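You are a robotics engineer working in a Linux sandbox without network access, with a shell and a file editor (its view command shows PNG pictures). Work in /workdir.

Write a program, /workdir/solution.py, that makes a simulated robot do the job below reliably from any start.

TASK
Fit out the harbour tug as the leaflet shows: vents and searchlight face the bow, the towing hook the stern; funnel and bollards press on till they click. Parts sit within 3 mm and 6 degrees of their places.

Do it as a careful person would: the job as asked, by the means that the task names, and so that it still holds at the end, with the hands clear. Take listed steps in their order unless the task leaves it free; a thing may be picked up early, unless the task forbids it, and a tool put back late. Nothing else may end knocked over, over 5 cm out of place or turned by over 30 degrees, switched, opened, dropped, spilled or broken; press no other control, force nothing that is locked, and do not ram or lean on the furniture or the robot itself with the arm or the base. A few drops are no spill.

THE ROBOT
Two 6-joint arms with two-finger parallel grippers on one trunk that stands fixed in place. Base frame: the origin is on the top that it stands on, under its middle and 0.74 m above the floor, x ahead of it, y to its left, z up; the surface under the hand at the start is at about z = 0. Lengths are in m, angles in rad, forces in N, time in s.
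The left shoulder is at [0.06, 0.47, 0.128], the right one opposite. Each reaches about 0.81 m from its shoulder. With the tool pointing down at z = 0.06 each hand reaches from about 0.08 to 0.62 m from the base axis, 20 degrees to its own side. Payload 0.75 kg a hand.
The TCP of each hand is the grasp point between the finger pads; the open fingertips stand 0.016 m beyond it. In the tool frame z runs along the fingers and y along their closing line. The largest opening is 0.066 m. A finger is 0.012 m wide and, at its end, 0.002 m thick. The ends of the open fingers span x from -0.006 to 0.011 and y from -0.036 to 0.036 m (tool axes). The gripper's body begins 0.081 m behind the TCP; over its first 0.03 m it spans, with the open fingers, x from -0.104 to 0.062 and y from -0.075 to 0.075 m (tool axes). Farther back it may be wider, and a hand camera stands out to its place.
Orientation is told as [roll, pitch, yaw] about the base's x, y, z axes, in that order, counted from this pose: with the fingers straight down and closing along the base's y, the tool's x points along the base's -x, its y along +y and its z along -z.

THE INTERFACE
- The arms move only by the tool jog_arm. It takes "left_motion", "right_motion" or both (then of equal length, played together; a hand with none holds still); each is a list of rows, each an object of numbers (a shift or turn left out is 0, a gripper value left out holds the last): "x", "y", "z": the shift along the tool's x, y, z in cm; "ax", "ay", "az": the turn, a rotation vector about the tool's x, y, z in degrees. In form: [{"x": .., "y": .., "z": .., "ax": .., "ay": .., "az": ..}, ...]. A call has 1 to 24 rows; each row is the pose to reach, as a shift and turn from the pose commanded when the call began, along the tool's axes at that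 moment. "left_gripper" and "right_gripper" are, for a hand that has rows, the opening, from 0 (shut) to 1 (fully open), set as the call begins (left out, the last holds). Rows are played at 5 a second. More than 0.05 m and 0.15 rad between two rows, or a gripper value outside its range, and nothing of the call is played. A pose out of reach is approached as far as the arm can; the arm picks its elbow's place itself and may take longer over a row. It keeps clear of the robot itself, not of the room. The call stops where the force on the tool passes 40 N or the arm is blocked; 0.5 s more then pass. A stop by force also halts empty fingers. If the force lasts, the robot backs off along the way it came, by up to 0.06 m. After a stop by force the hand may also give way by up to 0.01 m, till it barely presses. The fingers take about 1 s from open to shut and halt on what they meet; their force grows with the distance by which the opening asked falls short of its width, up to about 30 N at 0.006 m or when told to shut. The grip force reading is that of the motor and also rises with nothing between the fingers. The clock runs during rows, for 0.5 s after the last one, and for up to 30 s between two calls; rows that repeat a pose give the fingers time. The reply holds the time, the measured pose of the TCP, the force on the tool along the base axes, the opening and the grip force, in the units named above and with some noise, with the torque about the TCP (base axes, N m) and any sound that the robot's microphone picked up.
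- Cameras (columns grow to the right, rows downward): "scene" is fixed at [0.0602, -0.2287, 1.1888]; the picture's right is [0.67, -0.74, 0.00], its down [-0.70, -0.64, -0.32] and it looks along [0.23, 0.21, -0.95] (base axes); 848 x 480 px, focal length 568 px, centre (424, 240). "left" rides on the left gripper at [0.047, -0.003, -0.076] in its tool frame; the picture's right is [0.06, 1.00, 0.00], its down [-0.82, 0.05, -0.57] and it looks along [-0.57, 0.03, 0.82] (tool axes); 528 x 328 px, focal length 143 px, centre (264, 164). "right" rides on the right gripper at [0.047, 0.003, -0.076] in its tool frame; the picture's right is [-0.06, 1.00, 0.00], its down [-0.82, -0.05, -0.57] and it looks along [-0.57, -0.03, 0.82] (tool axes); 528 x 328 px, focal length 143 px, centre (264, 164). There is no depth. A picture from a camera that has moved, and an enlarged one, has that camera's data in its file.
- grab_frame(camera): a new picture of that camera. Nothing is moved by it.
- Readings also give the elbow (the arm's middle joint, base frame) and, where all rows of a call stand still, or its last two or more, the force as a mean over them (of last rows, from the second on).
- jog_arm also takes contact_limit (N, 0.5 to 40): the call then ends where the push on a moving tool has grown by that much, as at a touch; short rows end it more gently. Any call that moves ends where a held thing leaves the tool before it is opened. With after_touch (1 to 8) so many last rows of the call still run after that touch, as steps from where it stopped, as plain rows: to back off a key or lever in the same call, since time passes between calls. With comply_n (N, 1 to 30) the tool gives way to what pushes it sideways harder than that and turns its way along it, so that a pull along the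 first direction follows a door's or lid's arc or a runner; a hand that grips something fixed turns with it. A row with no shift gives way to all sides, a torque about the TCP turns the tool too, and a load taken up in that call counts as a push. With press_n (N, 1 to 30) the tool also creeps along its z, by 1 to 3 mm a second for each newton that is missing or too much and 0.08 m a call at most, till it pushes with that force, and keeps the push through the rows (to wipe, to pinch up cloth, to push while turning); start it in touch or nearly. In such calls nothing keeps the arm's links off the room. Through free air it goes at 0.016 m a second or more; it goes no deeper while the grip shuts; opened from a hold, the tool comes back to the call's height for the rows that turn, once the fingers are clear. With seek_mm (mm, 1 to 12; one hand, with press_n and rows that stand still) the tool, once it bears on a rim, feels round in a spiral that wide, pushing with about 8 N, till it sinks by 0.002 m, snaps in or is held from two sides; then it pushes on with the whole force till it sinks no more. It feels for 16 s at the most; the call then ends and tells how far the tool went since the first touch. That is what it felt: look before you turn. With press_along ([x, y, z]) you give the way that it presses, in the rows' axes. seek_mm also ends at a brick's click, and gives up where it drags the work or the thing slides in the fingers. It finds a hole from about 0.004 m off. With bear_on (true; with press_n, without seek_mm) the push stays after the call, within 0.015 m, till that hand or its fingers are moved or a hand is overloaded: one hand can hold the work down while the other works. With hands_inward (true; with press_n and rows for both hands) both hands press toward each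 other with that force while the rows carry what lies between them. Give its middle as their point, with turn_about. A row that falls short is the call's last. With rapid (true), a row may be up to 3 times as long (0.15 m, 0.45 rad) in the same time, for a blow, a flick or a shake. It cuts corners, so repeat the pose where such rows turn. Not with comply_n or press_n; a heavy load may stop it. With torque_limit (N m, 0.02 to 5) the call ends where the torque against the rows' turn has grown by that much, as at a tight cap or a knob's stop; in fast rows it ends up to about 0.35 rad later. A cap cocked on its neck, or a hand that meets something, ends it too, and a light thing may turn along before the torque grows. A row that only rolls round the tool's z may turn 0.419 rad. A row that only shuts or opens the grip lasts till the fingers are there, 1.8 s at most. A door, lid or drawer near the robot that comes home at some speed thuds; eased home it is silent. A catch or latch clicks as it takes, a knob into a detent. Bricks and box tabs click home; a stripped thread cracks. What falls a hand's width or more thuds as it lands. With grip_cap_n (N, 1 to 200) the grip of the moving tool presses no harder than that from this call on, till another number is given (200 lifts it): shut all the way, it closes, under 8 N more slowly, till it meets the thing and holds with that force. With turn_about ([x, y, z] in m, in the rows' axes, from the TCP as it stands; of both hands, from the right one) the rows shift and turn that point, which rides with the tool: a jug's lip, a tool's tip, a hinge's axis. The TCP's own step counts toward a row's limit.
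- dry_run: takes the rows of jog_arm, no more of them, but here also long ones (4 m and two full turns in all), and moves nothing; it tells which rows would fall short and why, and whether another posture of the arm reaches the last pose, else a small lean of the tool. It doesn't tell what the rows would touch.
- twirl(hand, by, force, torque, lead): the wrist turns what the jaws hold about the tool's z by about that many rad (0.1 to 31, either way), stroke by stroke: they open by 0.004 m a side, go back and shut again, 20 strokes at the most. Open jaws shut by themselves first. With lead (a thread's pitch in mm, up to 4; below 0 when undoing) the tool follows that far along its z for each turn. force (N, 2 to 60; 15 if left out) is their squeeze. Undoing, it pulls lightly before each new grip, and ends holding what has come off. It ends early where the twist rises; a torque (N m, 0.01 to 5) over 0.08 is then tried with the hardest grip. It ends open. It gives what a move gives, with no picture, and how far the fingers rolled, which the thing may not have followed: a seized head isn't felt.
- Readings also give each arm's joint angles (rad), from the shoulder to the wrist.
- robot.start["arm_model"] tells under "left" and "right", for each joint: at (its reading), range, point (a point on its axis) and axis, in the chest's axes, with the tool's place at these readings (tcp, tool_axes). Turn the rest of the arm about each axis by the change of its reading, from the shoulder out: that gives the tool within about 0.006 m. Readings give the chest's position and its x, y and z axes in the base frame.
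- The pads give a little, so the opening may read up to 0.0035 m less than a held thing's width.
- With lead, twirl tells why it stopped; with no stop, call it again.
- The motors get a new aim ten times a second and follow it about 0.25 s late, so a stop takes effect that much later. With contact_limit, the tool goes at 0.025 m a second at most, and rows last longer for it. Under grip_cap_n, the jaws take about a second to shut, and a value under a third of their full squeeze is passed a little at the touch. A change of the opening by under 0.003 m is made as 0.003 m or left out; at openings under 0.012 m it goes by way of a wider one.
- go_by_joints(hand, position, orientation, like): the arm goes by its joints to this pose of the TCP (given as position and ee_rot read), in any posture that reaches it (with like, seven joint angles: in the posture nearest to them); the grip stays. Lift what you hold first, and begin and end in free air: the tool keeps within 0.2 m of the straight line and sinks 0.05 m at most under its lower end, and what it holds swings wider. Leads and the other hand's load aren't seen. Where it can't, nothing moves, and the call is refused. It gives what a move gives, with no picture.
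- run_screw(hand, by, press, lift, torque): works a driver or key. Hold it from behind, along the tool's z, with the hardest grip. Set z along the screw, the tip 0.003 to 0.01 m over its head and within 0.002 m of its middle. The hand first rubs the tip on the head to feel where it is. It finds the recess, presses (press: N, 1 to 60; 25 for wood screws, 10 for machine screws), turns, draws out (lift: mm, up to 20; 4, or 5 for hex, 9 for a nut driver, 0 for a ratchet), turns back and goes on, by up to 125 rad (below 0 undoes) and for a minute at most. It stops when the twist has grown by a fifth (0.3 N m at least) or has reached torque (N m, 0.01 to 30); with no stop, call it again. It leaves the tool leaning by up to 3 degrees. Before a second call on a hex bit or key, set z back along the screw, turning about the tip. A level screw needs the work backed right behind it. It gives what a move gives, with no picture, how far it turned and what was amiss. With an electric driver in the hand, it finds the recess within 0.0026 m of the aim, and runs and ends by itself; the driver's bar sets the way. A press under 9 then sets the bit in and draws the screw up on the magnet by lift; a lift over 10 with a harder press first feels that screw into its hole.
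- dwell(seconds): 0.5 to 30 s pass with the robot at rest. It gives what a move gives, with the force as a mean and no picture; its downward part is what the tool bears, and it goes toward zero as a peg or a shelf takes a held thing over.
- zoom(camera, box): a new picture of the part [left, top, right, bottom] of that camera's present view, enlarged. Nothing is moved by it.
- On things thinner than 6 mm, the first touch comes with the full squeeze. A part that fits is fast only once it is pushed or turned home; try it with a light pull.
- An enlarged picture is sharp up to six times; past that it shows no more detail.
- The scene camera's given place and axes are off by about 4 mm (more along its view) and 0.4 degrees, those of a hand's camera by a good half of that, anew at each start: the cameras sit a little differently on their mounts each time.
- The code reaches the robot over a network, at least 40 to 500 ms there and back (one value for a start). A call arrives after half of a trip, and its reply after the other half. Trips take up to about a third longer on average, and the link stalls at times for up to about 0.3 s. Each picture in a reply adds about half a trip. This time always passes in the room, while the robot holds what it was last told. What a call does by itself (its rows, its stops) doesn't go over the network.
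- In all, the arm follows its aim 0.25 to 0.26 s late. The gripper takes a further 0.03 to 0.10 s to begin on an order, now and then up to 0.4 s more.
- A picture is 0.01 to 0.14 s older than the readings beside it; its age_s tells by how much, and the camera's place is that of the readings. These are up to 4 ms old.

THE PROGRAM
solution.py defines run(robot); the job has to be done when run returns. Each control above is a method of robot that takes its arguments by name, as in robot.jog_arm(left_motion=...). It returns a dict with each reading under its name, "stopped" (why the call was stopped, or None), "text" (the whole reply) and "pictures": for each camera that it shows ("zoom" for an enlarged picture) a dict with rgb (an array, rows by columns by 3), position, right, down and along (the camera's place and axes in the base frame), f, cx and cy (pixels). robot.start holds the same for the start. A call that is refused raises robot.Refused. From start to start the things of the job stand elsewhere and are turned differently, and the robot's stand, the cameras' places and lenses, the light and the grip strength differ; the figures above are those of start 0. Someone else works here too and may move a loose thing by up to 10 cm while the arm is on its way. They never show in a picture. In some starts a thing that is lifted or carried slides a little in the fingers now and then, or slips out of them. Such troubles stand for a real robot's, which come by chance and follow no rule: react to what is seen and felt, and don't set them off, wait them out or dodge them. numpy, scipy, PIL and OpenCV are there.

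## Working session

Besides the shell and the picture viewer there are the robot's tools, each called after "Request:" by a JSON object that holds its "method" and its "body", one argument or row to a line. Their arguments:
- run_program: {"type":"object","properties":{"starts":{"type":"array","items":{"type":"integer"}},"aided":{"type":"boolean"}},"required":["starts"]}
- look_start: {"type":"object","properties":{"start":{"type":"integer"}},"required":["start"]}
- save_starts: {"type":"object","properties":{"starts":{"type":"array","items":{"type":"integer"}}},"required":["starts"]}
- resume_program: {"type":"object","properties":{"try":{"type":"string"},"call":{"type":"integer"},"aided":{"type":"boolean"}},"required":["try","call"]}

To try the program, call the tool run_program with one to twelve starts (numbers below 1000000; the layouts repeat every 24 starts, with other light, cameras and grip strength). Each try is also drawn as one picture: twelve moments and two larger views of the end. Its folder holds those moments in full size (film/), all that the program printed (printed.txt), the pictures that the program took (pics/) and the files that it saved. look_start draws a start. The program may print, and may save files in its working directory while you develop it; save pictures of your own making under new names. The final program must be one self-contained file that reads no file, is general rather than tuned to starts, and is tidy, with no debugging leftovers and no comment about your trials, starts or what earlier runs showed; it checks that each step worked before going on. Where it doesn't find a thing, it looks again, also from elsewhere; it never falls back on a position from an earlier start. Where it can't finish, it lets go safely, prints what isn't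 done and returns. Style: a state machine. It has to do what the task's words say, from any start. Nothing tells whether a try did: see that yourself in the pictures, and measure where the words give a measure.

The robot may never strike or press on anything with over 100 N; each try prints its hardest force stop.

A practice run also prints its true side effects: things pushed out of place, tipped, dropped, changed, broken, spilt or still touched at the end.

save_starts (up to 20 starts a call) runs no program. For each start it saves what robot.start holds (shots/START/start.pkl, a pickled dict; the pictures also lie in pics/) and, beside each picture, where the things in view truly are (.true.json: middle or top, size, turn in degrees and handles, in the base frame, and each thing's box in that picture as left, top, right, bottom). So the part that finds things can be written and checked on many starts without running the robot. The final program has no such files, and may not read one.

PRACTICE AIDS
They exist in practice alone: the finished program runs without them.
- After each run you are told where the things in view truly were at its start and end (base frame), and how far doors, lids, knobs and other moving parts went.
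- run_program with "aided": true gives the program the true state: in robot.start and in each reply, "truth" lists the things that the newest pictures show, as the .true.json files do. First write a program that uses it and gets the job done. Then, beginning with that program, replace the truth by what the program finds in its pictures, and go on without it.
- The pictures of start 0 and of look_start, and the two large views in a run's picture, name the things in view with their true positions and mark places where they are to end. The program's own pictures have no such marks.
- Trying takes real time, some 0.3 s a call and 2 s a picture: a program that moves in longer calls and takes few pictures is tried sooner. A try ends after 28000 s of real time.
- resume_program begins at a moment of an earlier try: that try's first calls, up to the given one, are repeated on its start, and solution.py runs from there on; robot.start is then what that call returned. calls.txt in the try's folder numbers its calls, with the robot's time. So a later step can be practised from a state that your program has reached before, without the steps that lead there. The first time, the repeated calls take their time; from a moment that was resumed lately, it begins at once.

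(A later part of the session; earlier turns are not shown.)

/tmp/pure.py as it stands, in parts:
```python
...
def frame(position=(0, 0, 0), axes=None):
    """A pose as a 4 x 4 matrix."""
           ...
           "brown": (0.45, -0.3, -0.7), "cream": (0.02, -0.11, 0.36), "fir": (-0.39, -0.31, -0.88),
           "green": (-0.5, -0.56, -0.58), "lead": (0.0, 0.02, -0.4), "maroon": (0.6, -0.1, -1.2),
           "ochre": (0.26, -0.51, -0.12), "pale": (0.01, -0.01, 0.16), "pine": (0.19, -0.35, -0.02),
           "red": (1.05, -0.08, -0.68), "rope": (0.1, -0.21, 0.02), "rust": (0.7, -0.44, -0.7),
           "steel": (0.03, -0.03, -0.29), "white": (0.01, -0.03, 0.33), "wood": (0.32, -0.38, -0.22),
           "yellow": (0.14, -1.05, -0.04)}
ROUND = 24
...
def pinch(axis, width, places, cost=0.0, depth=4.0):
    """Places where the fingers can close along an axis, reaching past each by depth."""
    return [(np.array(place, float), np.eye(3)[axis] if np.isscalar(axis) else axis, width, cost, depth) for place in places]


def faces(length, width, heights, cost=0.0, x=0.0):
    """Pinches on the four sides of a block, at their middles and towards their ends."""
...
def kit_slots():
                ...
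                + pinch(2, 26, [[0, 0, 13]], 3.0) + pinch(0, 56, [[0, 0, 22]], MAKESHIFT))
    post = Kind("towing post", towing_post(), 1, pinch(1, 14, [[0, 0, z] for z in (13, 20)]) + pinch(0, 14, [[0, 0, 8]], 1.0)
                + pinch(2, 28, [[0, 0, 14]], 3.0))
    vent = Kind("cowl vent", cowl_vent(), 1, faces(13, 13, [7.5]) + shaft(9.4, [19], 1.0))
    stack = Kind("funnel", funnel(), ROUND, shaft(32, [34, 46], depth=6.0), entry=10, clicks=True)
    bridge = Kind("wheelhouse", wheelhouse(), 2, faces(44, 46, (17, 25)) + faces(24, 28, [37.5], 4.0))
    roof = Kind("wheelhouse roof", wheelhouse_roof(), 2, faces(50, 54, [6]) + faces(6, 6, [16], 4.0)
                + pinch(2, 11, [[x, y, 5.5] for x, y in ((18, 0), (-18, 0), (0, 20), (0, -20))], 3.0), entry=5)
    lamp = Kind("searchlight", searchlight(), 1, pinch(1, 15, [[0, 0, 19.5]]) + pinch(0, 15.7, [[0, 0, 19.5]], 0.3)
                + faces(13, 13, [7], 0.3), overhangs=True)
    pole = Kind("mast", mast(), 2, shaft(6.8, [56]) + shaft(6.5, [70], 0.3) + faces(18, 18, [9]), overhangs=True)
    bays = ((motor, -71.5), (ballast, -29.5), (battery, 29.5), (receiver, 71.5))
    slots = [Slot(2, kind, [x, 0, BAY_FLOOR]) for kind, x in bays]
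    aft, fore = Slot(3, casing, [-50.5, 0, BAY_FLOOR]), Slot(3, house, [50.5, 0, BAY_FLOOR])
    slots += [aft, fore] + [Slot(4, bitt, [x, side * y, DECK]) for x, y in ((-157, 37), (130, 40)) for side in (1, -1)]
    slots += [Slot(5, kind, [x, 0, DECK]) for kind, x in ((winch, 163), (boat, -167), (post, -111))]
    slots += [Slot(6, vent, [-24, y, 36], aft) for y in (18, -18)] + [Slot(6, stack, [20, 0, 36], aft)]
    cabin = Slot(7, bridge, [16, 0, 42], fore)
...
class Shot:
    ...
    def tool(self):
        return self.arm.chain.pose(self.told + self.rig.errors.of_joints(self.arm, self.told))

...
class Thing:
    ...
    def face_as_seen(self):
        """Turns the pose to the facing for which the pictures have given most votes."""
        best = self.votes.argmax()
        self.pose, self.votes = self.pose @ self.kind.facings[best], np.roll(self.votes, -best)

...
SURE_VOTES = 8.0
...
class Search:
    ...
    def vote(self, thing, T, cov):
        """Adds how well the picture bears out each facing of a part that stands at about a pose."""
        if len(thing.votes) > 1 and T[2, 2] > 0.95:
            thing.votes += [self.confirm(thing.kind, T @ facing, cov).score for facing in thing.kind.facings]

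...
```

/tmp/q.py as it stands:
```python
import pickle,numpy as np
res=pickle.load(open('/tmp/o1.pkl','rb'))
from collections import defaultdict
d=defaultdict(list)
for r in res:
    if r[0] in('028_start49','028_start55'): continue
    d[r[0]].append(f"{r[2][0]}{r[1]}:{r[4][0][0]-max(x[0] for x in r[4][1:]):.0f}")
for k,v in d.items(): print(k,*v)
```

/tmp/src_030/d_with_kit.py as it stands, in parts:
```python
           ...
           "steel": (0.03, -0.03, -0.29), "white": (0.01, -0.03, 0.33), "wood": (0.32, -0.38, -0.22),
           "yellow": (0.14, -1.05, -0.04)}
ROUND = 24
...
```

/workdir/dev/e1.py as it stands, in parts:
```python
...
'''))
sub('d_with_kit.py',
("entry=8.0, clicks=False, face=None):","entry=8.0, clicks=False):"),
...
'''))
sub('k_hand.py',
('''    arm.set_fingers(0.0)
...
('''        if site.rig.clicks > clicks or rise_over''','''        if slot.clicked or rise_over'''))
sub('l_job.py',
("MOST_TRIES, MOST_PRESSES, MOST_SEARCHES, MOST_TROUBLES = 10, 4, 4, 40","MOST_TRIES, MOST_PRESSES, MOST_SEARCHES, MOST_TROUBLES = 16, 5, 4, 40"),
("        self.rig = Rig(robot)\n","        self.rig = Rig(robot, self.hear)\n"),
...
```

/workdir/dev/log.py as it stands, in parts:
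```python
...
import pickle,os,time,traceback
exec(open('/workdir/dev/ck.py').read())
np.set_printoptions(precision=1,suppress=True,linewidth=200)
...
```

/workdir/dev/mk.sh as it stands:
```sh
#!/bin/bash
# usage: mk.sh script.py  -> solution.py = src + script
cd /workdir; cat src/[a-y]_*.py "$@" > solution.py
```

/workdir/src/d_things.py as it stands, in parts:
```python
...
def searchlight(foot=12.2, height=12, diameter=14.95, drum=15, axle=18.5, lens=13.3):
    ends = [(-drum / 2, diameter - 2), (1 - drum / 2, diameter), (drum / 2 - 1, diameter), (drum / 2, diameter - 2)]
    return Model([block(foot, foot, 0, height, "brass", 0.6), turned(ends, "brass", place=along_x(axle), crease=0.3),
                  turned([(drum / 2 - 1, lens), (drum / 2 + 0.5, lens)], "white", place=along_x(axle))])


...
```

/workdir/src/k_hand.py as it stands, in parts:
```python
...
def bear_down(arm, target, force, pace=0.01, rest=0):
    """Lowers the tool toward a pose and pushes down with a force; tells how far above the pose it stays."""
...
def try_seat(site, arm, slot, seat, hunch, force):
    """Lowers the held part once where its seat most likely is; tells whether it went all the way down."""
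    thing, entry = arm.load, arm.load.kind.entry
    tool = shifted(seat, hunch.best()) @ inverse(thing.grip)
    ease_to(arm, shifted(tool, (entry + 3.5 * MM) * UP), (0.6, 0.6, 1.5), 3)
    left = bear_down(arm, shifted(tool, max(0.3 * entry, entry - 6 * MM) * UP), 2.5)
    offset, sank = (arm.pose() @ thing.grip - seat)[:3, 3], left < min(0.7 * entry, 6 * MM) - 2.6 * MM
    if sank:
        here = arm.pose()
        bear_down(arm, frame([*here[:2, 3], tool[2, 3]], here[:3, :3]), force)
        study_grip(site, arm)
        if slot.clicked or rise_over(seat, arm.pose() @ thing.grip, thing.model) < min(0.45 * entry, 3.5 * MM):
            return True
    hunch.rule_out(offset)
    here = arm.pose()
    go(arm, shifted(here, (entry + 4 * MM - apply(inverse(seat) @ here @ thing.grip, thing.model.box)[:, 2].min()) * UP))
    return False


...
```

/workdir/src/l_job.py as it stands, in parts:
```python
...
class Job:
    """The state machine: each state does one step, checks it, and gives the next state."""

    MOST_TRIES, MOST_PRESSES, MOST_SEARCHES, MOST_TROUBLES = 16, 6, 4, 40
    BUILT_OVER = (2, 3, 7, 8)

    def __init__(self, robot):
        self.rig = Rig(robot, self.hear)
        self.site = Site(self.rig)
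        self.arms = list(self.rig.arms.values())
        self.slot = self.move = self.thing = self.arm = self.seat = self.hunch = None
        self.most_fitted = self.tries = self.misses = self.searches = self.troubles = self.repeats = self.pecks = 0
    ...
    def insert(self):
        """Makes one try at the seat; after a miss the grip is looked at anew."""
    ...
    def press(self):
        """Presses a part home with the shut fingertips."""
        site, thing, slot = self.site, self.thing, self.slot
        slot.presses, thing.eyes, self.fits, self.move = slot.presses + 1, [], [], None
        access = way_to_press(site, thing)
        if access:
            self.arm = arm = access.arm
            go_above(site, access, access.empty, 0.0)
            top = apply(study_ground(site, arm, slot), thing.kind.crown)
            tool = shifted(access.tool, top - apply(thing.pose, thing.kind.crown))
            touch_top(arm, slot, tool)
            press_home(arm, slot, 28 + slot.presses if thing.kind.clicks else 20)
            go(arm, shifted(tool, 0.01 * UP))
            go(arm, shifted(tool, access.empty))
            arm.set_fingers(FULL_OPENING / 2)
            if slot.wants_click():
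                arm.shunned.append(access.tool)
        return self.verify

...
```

```bash
cd /workdir && cat > /tmp/e.py <<'E'
import sys; sys.path.insert(0,'/workdir/dev'); from ed import *
sub('d_things.py',('(drum / 2 + 0.5, lens)], "white"','(drum / 2 + 0.5, lens)], "lens"'))
sub('d_with_kit.py',('''           "yellow": (0.14, -1.05, -0.04)}''','''           "yellow": (0.14, -1.05, -0.04), "lens": (0.05, -0.16, 0.08)}'''))
E
python3 /tmp/e.py; N=1 python3 dev/o1.py 030 029 028 2>&1 | cut -c1-100; python3 /tmp/q.py
```

```text
searchlight approach 60 score 87.0 margin pct [-61. -18.  -4.  11.  41.] neg: [('8/49', '246', -4), 
searchlight verify 190 score 79.0 margin pct [-44. -14.   1.  12.  37.] neg: [('8/49', '252', -12), 
028_start48 a241:43 v248:37 v249:34 v286:20
028_start50 a219:5 v225:9 v226:8 v258:21
028_start52 a243:17 v249:9 v250:10 v282:36
028_start58 a240:7 v249:11 v250:15 v283:34
028_start59 a242:15 v248:7 v249:13 v281:28
028_start66 a315:4 v321:23 v322:22 v356:38
028_start69 a237:23 v243:24 v244:23 v296:28
028_start70 a278:47 v287:47 v288:46 v320:32
028_start71 a302:7 a305:-8 v311:10 v312:9 v351:33
028_start81 a267:2 v273:5 v274:9 v308:28
029_start39 a230:21 v236:16 v237:11 v269:16
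029_start40 a259:7 v265:18 v266:21 v299:3
029_start41 a243:10 v249:5 v250:10 v282:13
029_start53 a241:9 v247:4 v248:2 v280:30
029_start56 a234:42 v240:40 v241:39 v273:13
029_start60 a282:29 v288:31 v289:38 v351:38
029_start61 a305:9 v311:2 v312:9 v344:11
029_start62 a254:-18 a255:8 v261:8 v262:12 v299:4
029_start72 a229:38 v237:38 v238:42 v270:12
029_start73 a265:40 v272:39 v273:37 v305:11
029_start79 a226:8 v234:4 v235:7 v267:8
029_start93 a241:40 v248:29 v249:31 v284:15
030_start1002 a293:38 v300:31 v301:30 v333:24
030_start1003 a280:20 v287:15 v288:16 v320:5
030_start1004 a287:14 v296:11 v297:27 v329:40
030_start1006 a270:46 v277:41 v278:39 v310:31
030_start1007 a315:-7 v322:-25 v354:-15 v356:-10 v357:-19 v359:-44 v360:-40 a364:37 a370:29 v377:34 v378:39 v404:32
030_start1010 a255:29 v262:33 v263:35 v293:11
030_start1011 a235:41 v255:36 v256:42 v288:16
030_start1012 a226:16 v232:13 v233:10 v265:38
030_start1014 a222:14 v231:23 v232:23 v264:12
030_start1017 a258:45 v264:40 v265:40 v297:16
030_start1018 a237:12 v243:2 v244:6 v276:14
030_start1019 a252:10 v259:9 v291:16
```

```bash
cd /workdir && sed -n 1,60p src/g_site.py && grep -n "SURE_VOTES" src/*.py && cat src/e_arm.py
```

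```text
# ---------------------------------------------------------------- what stands where


def hand_points():
    """Points on the hand with shut fingers, the room that each needs, and the finger (+1, -1) that it rides on."""
    sets = [(np.r_[solid.skin(15 * MM)[0], solid.corners], 6 * MM, 0) for solid in HAND_BODY]
    for k, solid in enumerate(finger_solids(0.0)):
        pitch, room = ((3.2, 0.0), (6.0, 1.0), (11.0, 3.0))[k % 3]
        rim = np.linspace(solid.rings[0], np.roll(solid.rings[0], 1, 0), 4).reshape(-1, 3)
        sets.append((np.r_[solid.skin(pitch * MM)[0], rim], room * MM, 1 if k < 3 else -1))
    return [np.concatenate(column) for column in zip(*[
        (points, np.full(len(points), room), np.full(len(points), side)) for points, room, side in sets])]


HAND_POINTS, HAND_ROOM, HAND_SIDES = hand_points()
HAND_CORNERS = np.concatenate([solid.corners for solid in HAND_BODY[:3]])
HAND_MARKS = np.unique(cKDTree(HAND_POINTS).query(
    [share * corner + (1 - share) * other for solid in HAND_BODY[:3] + finger_solids(0.0)
     for corner, other in zip(*solid.rings) for share in (0, 0.5, 1)])[1])


def hand_at(opening):
    return HAND_POINTS + np.outer(HAND_SIDES * opening, [0, 0.5, 0])


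def arm_solids(arm, q, opening):
    places, axes, tool = arm.chain.links(q)
    placed = [(solid, tool) for solid in HAND_BODY + finger_solids(opening)]
    for start, end in (places[1:3], places[2:4]):
        along = unit(end - start)
        placed.append((LINK, frame(start, np.c_[np.cross(axes[1], along), axes[1], along])))
    return placed


def off_the_feet(points):
    """How far points are from the zones round the arms' feet into which the robot doesn't take its hands."""
    radial = np.hypot(points[:, 0] - 0.06, np.abs(points[:, 1]) - 0.47) - 0.105
    return np.hypot(np.maximum(radial, 0), np.maximum(points[:, 2] - 0.075, 0)) - 0.014


def carried(poses, points):
    """Points of a moving frame at each of its poses, in one list."""
    return (points @ np.swapaxes(poses[:, :3, :3], 1, 2) + poses[:, None, :3, 3]).reshape(-1, 3)


class Thing:
    """A part of the kit; its pose is in the base frame, and cov is the doubt about it in its own."""

    def __init__(self, kind, pose, cov):
        self.kind, self.model, self.pose, self.cov = kind, kind.model, pose, cov
        self.slot, self.holder, self.grip = None, None, None
        self.sure, self.shown, self.eyes = False, 1.0, []
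        self.moves, self.vetted = 0, False
        self.votes = np.zeros(len(kind.facings))

    def face_as_seen(self):
        """Turns the pose to the facing for which the pictures have given most votes."""
        best = self.votes.argmax()
        self.pose, self.votes = self.pose @ self.kind.facings[best], np.roll(self.votes, -best)
src/i_find.py:7:SURE_VOTES = 8.0
src/i_find.py:273:            thing.votes[0] = SURE_VOTES * thing.sure

# ---------------------------------------------------------------- the arms

SIDES = ("left", "right")
DOWNWARD = np.diag([-1.0, 1.0, -1.0])
UPPER_ARM, FOREARM, HAND = np.array([0.0595, 0.0, 0.3]), 0.3, 0.2
FULL_OPENING = 0.066
JOINT_STIFFNESS = np.array([40.0, 140.0, 180.0, 45.0, 50.0, 8.0])
# By how much a joint's aim must lead it: constant, per N m of weight, and the same two for its friction.
USUAL_LEAD = 1e-3 * np.array([[0, 0, 2.0, 0], [0, -2.5, 4.5, 1.25], [0, -2.1, 3.0, 1.0],
                              [0, -5.0, 3.3, 1.0], [0, -5.0, 4.5, 1.0], [0, 0, 2.5, 0]])
# How far the motors' aim strays from the one given, and the share of that which lasts from one move to the next.
STRAY, STRAY_KEPT = 1.2 * MM, 0.9


class Trouble(Exception):
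    """A step did not go as it should."""


class Chain:
    """The kinematics of one arm; angles and poses may come in stacks."""

    def __init__(self, model, chest):
        self.sense = np.sign(model["axis"][0][2])
        self.base = frame(np.add(chest, model["point"][1]))
        self.limits = np.delete(model["range"], 2, 0) + [0.1, -0.1]

    def links(self, q):
        """Places and axes of the six joints, and the tool's pose."""
        q = np.asarray(q, float)
        at, R = np.broadcast_to(self.base[:3, 3], q.shape[:-1] + (3,)), self.base[:3, :3]
        places, axes = [], []
        steps = (0 * UP, UPPER_ARM, FOREARM * UP, 0 * UP, 0 * UP, HAND * UP)
        for j, (axis, step) in enumerate(zip((2, 1, 1, 2, 1, 2), steps)):
            sense = self.sense if axis == 2 else 1
            R = R @ spin(axis, sense * q[..., j])
            places.append(at)
            axes.append(sense * R[..., axis])
            at = at + R @ step
        return np.stack(places, -2), np.stack(axes, -2), frames(at, R)

    def pose(self, q):
        return self.links(q)[2]

    @staticmethod
    def bends(out, up):
        """The shoulder's and the elbow's angles that put the wrist that far out from the shoulder and above it."""
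        length, crook = np.linalg.norm(UPPER_ARM), np.arctan2(UPPER_ARM[0], UPPER_ARM[2])
        bend = np.arccos(np.clip((out ** 2 + up ** 2 - length ** 2 - FOREARM ** 2) / (2 * length * FOREARM), -1, 1))
        lift = np.arctan2(out, up) - crook - np.arctan2(FOREARM * np.sin(bend), length + FOREARM * np.cos(bend))
        return lift, bend + crook

    def raised(self, q, height, drawn_in):
        """A posture like q with the tool that high, and the wrist drawn by a share toward mid reach.

        Without a share, the arm swings up from its shoulder."""
        places, _, tool = self.links(q)
        if not drawn_in and tool[2, 3] >= height:
            return q
        postures, rise = np.tile(q, (33, 1)), np.linspace(0, 0.32, 33)
        if drawn_in is None:
            postures[:, 1] -= 2 * rise
        else:
            wrist = places[3] - places[0]
            out, up = np.hypot(*wrist[:2]), wrist[2] + rise
            out = np.minimum(out + drawn_in * (0.3 - out), np.sqrt(np.maximum(0.585 ** 2 - up ** 2, 0.04)))
            postures[:, 1], postures[:, 2] = self.bends(out, up)
            postures[:, 4] = np.clip(q[4] - np.cos(q[3]) * (postures - q)[:, 1:3].sum(1), 0.3, max(q[4], 1.6))
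        heights = self.pose(postures)[:, 2, 3]
        return postures[np.argmax(heights >= min(height, heights.max()))]

    def solve(self, T):
        """Joint angles for tool poses, and how far they stay from every limit (below 0: out of reach)."""
        T = inverse(self.base) @ T
        wrist = T[..., :3, 3] - HAND * T[..., :3, 2]
        swing, out = np.arctan2(wrist[..., 1], wrist[..., 0]), np.hypot(wrist[..., 0], wrist[..., 1])
        lift, elbow = self.bends(out, wrist[..., 2])
        M = np.swapaxes(spin(2, swing) @ spin(1, lift + elbow), -1, -2) @ T[..., :3, :3]
        q = np.stack([self.sense * swing, lift, elbow, self.sense * np.arctan2(M[..., 1, 2], M[..., 0, 2]),
                      np.arccos(np.clip(M[..., 2, 2], -1, 1)),
                      self.sense * np.arctan2(M[..., 2, 1], -M[..., 2, 0])], -1)
        slack = np.minimum(q - self.limits[:, 0], self.limits[:, 1] - q).min(-1)
        others = (elbow - 0.5, q[..., 4] - 0.25, 2.0 - np.abs(q[..., 3]), 2.3 - np.abs(swing), 3 * (out - 0.12))
        return q, np.min([slack, *others], 0)

    def jacobian(self, q):
        """The tool's speed and spin in the base frame for each joint."""
        places, axes, T = self.links(q)
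        return np.swapaxes(np.concatenate([np.cross(axes, T[..., None, :3, 3] - places), axes], -1), -1, -2)

    def weight(self, q):
        """Roughly the torque that the arm's own weight puts on each joint."""
        places, axes, T = self.links(q)
        masses = ((1, 0.8, places[..., 1:3, :].mean(-2)), (2, 0.75, places[..., 2:4, :].mean(-2)),
                  (5, 0.9, T[..., :3, 3] - 0.11 * T[..., :3, 2] - 0.01 * T[..., :3, 0]))
        return sum((np.arange(6) <= last) * (np.cross(centre[..., None, :] - places, -9.81 * mass * UP) * axes).sum(-1)
                   for last, mass, centre in masses)


class Arm:
    """Moves one arm along true joint angles, allowing for its offsets, its sag and its friction."""

    def __init__(self, rig, side):
        self.rig, self.side = rig, side
        start = rig.robot.start
        self.motors, self.chain = (Chain(start["arm_model"][side], start["chest position"]) for _ in range(2))
        self.mount = inverse(self.told_pose()) @ camera_pose(start["pictures"][side])
        self.aim = self.told_pose()
        doubt = np.tile([1.0, 0.6, 1.0, 0.3], (6, 1))
        doubt[3:, 1] = 3.0
        self.habits = np.r_[USUAL_LEAD.ravel(), np.zeros(3)]
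        self.habits_cov = np.diag(np.r_[1e-3 * doubt.ravel(), [STRAY] * 3] ** 2)
        self.load, self.shunned = None, []
        self.adrift = self.aim_guessed = True

    def told_pose(self):
        reading = self.rig.reading
        axes = Rotation.from_euler("xyz", reading[self.side + "_ee_rot"]).as_matrix() @ DOWNWARD
        return frame(reading[self.side + "_position"], axes)

    def told_joints(self):
        return self.motors.solve(self.told_pose())[0]

    def joints(self):
        q = self.told_joints()
        return q + self.rig.errors.of_joints(self, q)

    def pose(self):
        return self.chain.pose(self.joints())

    def lens(self):
        """The camera's pose in the tool frame."""
        return self.mount @ from_twist(self.rig.errors.of_mount(self))

    def opening(self):
        return self.rig.reading[self.side + "_grip_width"]

    def pushes_down(self):
        return self.rig.reading[self.side + "_force"][2]

    def lead_terms(self, q, sense):
        weight = self.chain.weight(q)
        return np.stack([np.ones_like(weight), weight, sense, sense * np.abs(weight)], -1)

    def forget_stray(self, kept):
        scale = np.r_[np.ones(24), [kept] * 3]
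        self.habits = scale * self.habits
        self.habits_cov = np.outer(scale, scale) * self.habits_cov + np.diag(1 - scale ** 2) * STRAY ** 2

    def learn_habits(self, sense, stuck):
        """Learns how the joints trail their aims, from those that turned or stuck as a move through free air ended."""
        q = self.told_joints()
        terms, lead = self.lead_terms(q, sense), self.motors.solve(self.aim)[0] - q
        yields = np.linalg.inv(self.motors.jacobian(q))[:, :3]
        for j in np.nonzero(sense)[0]:
            row = np.r_[np.outer(np.eye(6)[j], terms[j]).ravel(), -yields[j]]
            pull = self.habits_cov @ row
            doubt, miss = row @ pull + 0.0025 ** 2, lead[j] - row @ self.habits
            if miss ** 2 < 14 * doubt and (not stuck[j] or miss * sense[j] > 0):
                self.habits = self.habits + pull * miss / doubt
                self.habits_cov = self.habits_cov - np.outer(pull, pull) / doubt

    def take_up(self):
        """Gives the arm a known aim, a little above where it stands, if the robot finds a way there."""
        self.adrift, here = False, self.told_pose()
        for aim in (shifted(here, 0.02 * UP), here):
            try:
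                self.rig.call("go_by_joints", hand=self.side, position=aim[:3, 3].tolist(),
                              orientation=Rotation.from_matrix(aim[:3, :3] @ DOWNWARD).as_euler("xyz").tolist(),
                              like=self.rig.reading[self.side + "_joint angles"])
            except Trouble:
                continue
            self.aim, self.aim_guessed = aim, False
            return

    def play(self, aims, opening=None, **options):
        """Sends poses to the motors as rows; tells why the arm was stopped, if it was."""
        if opening is not None:
            options[self.side + "_gripper"] = float(np.clip(opening / FULL_OPENING, 0, 1))
        while len(aims):
            rows, last = [], self.aim
            for aim in aims[:24]:
                twist = to_twist(inverse(self.aim) @ aim)
                if rows and np.linalg.norm(twist[3:]) > 2.6:
                    break
                rows.append(dict(zip(("x", "y", "z", "ax", "ay", "az"), np.r_[twist[:3] * 100, twist[3:] / DEG].tolist())))
                last = aim
            reading = self.rig.call("jog_arm", **{self.side + "_motion": rows}, **options)
            self.aim, aims = last, aims[len(rows):]
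            if reading["stopped"] or "out of reach" in reading["text"]:
                for arm in self.rig.arms.values():
                    arm.aim, arm.adrift, arm.aim_guessed = arm.told_pose(), True, True
                return reading["stopped"] or "the arm fell short"
        return None

    def follow(self, path, pace=0.04, push=None, opening=None, rest=0, **options):
        """Goes along true joint angles at pace m a row; push is a force to bear on something with at the end."""
        if self.adrift:
            raise Trouble("the arm was stopped")
        here, path = self.told_joints(), np.atleast_2d(path)
        path = np.r_[[here], path - self.rig.errors.of_joints(self, path)]
        sense = np.clip(np.diff(path, axis=0) / 0.0015, -1, 1)
        for k in range(1, len(sense)):
            sense[k] = np.where(np.abs(sense[k]) < 1, np.clip(sense[k - 1] + 2 * sense[k], -1, 1), sense[k])
        self.forget_stray(STRAY_KEPT ** (1 + len(sense) / 6))
        aims = path[1:] + (self.lead_terms(path[1:], sense) * self.habits[:24].reshape(6, 4)).sum(-1)
        if push is not None:
            aims[-1] += self.chain.jacobian(path[-1])[:3].T @ push / JOINT_STIFFNESS
        aims = np.r_[[self.motors.solve(shifted(self.aim, self.habits[24:]))[0]], aims]
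        fine = np.concatenate([np.linspace(a, b, int(np.abs(b - a).max() / 0.02) + 2)[1:] for a, b in zip(aims, aims[1:])])
        fine = np.r_[aims[:1], fine]
        poses = self.motors.pose(fine)
        turn = Rotation.from_matrix(np.swapaxes(poses[:-1, :3, :3], 1, 2) @ poses[1:, :3, :3]).magnitude()
        shift = np.linalg.norm(np.diff(poses[:, :3, 3], axis=0), axis=1)
        length = np.r_[0, np.cumsum(np.maximum(shift / pace, turn / min(0.14, 8 * pace)) + 1e-9)]
        marks = np.linspace(0, length[-1], int(np.ceil(length[-1])) + 1)[1:]
        rows = self.motors.pose(np.array([np.interp(marks, length, joint) for joint in fine.T]).T)
        rows[:, :3, 3] -= self.habits[24:]
        stopped = self.play(list(rows) + [rows[-1]] * rest, opening, **options)
        if not self.adrift and push is None and not options:
            turned, least = (self.told_joints() - here, 0.0015) if len(path) < 6 else (path[-1] - path[-4], 0.015)
            stuck = (np.abs(turned) <= least) & (np.abs(path[-1] - here) > 0.002) & (len(path) < 6)
            self.learn_habits(np.where(stuck, np.sign(path[-1] - here), np.sign(turned) * (np.abs(turned) > least)), stuck)
        return stopped

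    def straight(self, start, end):
        """Joint angles along a straight line between two tool poses, or None where it leaves the reach."""
        shift, turn = gap(start, end)
        shares = np.linspace(0, 1, int(max(shift / 0.012, turn / 0.08)) + 2)[1:]
        path, slack = self.chain.solve(np.array([blend(start, end, share) for share in shares]))
        jumps = np.abs(np.diff(np.r_[[self.chain.solve(start)[0]], path], axis=0)).max()
        return path if slack.min() > -0.03 and jumps < 0.6 else None

    def slide(self, target, pace=0.02, **options):
        """Takes the tool straight to a pose."""
        path = self.straight(self.pose(), target)
        if path is None:
            raise Trouble("the way leaves the arm's reach")
        return self.follow(path, pace, **options)

    def set_fingers(self, opening, force=200):
        for _ in range(3):
            if not self.play([self.aim] * (3 + int(abs(opening - self.opening()) / 0.012)), opening, grip_cap_n=force):
                break
```

```bash
cd /workdir && cat > /tmp/e.py <<'E'
import sys; sys.path.insert(0,'/workdir/dev'); from ed import *
sub('k_hand.py',('''        bear_down(arm, frame([*here[:2, 3], tool[2, 3]], here[:3, :3]), force)
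''','''        bear_down(arm, frame([*here[:2, 3], tool[2, 3]], here[:3, :3]), force, rest=2 * thing.kind.clicks)
'''))
sub('l_job.py',('= 16, 6, 4, 40','= 16, 5, 4, 40'),('28 + slot.presses if','28 if'))
sub('i_find.py',('SURE_VOTES = 8.0\n',''),('''            thing.votes[0] = SURE_VOTES * thing.sure
''','''            if thing.sure:
                search.vote(thing, thing.pose, thing.cov)
                thing.face_as_seen()
'''))
sub('d_with_kit.py',('pinch(1, 15, [[0, 0, 19.5]]) + pinch(0, 15.7, [[0, 0, 19.5]], 0.3)\n                + faces(13, 13, [7], 0.3)','pinch(1, 15, [[0, 0, 19]]) + pinch(0, 15.5, [[0, 0, 19]], 0.3)\n                + faces(12.2, 12.2, [7], 0.3)'),
('''           "green": (-0.5, -0.56, -0.58), "lead": (0.0, 0.02, -0.4), "maroon": (0.6, -0.1, -1.2),
           "ochre": (0.26, -0.51, -0.12), "pale": (0.01, -0.01, 0.16), "pine": (0.19, -0.35, -0.02),
           "red": (1.05, -0.08, -0.68), "rope": (0.1, -0.21, 0.02), "rust": (0.7, -0.44, -0.7),
           "steel": (0.03, -0.03, -0.29), "white": (0.01, -0.03, 0.33), "wood": (0.32, -0.38, -0.22),
           "yellow": (0.14, -1.05, -0.04), "lens": (0.05, -0.16, 0.08)}''','''           "green": (-0.5, -0.56, -0.58), "lead": (0.0, 0.02, -0.4), "lens": (0.05, -0.16, 0.08),
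           "maroon": (0.6, -0.1, -1.2), "ochre": (0.26, -0.51, -0.12), "pale": (0.01, -0.01, 0.16),
           "pine": (0.19, -0.35, -0.02), "red": (1.05, -0.08, -0.68), "rope": (0.1, -0.21, 0.02),
           "rust": (0.7, -0.44, -0.7), "steel": (0.03, -0.03, -0.29), "white": (0.01, -0.03, 0.33),
           "wood": (0.32, -0.38, -0.22), "yellow": (0.14, -1.05, -0.04)}'''))
E
python3 /tmp/e.py; cat src/[a-y]_*.py > /tmp/pure.py; python3 dev/names.py /tmp/pure.py; python3 dev/u1.py 2>&1 | tail -20; cat src/f_rig.py | sed -n 60,127p
```

```text
attrs never read []
long lines []
026_start16  735.1 bollard ['F', 'T']
026_start17  503.8 bollard ['F', 'T']
029_start61  517.3 bollard ['F', 'F', 'T']
030_start1010  487.7 bollard ['F', 'T']
030_start1010  921.2 funnel ['F', 'F', 'F']
Counter({('bollard', 'T'): 219, ('funnel', 'T'): 44, ('bollard', 'F'): 10, ('bollard', 'FT'): 3, ('bollard', 'FFT'): 1, ('funnel', 'FFF'): 1})
0 0.5 47 1.0 21.0
0.5 1 104 1.0 20.0
1 1.5 46 0.98 22.0
1.5 9 36 0.78 23.0
[14. 18. 21. 25. 27. 37.]
    def reach(self, T):
        """How the errors move a thing at the pose T, as this picture shows it, in the thing's own frame."""
        reach = np.zeros((6, len(self.rig.errors.values)))
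        block = reach[:, Errors.BLOCKS[self.camera]]
        block[:, -6:] = -adjoint(inverse(T) @ self.pose())
        if self.arm:
            joints = -adjoint(inverse(T) @ frame(self.tool()[:3, 3])) @ self.arm.chain.jacobian(self.told)
            block[:, :6], block[:, 6:9] = joints, (joints * self.arm.chain.weight(self.told))[:, SAGGING]
            block[:, 9:15] = -adjoint(inverse(T) @ self.arm.chain.base)
        return reach

    def wobble(self, T):
        """The doubt about a thing's pose that no error accounts for."""
        if not self.arm:
            return spread(0.3, 0.05)
        carry = adjoint(inverse(T) @ self.tool())
        return carry @ spread(0.35, 0.12) @ carry.T

    def doubt(self, T):
        reach = self.reach(T)
        return reach @ self.rig.errors.cov @ reach.T + self.wobble(T)


class Rig:
    """The robot with its latest readings; the listener is told whether each sound was one of snapping on or popping off."""

    def __init__(self, robot, listener):
        self.robot, self.listener, self.reading = robot, listener, dict(robot.start)
        self.arms = {side: Arm(self, side) for side in SIDES}
        self.errors = Errors(self.arms)
        self.wide = {name: {key: value for key, value in picture.items() if key != "rgb"}
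                     for name, picture in robot.start["pictures"].items()}
        self.shapes = {name: np.array(np.shape(picture["rgb"])[1::-1]) for name, picture in robot.start["pictures"].items()}

    def call(self, control, **arguments):
        try:
            reply = getattr(self.robot, control)(**arguments)
        except self.robot.Refused as refusal:
            raise Trouble(f"{control} was refused: {refusal}") from refusal
        if "pictures" not in reply or not reply["pictures"]:
            self.reading.update(reply)
        for sound in re.findall("snap|click|pop", " ".join(re.findall("^heard.*", reply["text"], re.MULTILINE))):
            self.listener(sound != "pop")
        return reply

    def eye(self, camera):
        if camera in self.arms:
            return self.arms[camera].pose() @ self.arms[camera].lens()
        return camera_pose(self.wide[camera]) @ from_twist(self.errors.of("scene"))

    def shoot(self, camera, points=None, border=0.0, most=6.0):
        """Takes a picture, enlarged to show the points with a border (m) round them."""
        shape, lens = self.shapes[camera], self.wide[camera]
        if points is not None:
            local = apply(inverse(self.eye(camera)), points)
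            scale = lens["f"] / np.maximum(local[:, 2:], 0.02)
            at = local[:, :2] * scale + [lens["cx"], lens["cy"]]
            low, high = np.clip((at - border * scale).min(0), 0, shape), np.clip((at + border * scale).max(0), 0, shape)
            share = max(((high - low) / shape).max(), 1 / most)
            if share < 0.95:
                return self.zoom(camera, (low + high) / 2, share)
        return Shot(self, camera, self.call("grab_frame", camera=camera)["pictures"][camera])

    def zoom(self, camera, middle, share):
        shape = self.shapes[camera]
        corner = np.clip(middle - share * shape / 2, 0, (1 - share) * shape)
        box = np.r_[corner, np.minimum(corner + share * shape, shape)]
        return Shot(self, camera, self.call("zoom", camera=camera, box=box.tolist())["pictures"]["zoom"])
```

```bash
cd /workdir && cat > /tmp/e.py <<'E'
import sys; sys.path.insert(0,'/workdir/dev'); from ed import *
sub('l_job.py',('28 if thing','min(28 + slot.presses, 30) if thing'))
E
python3 /tmp/e.py; rm -f dev/STOP; dev/mk.sh dev/log.py dev/rE.py; cp -r src /tmp/src_031; df -h /workdir | tail -1
```

```text
/dev/vda        252G  9.5G   72G  12% /
```

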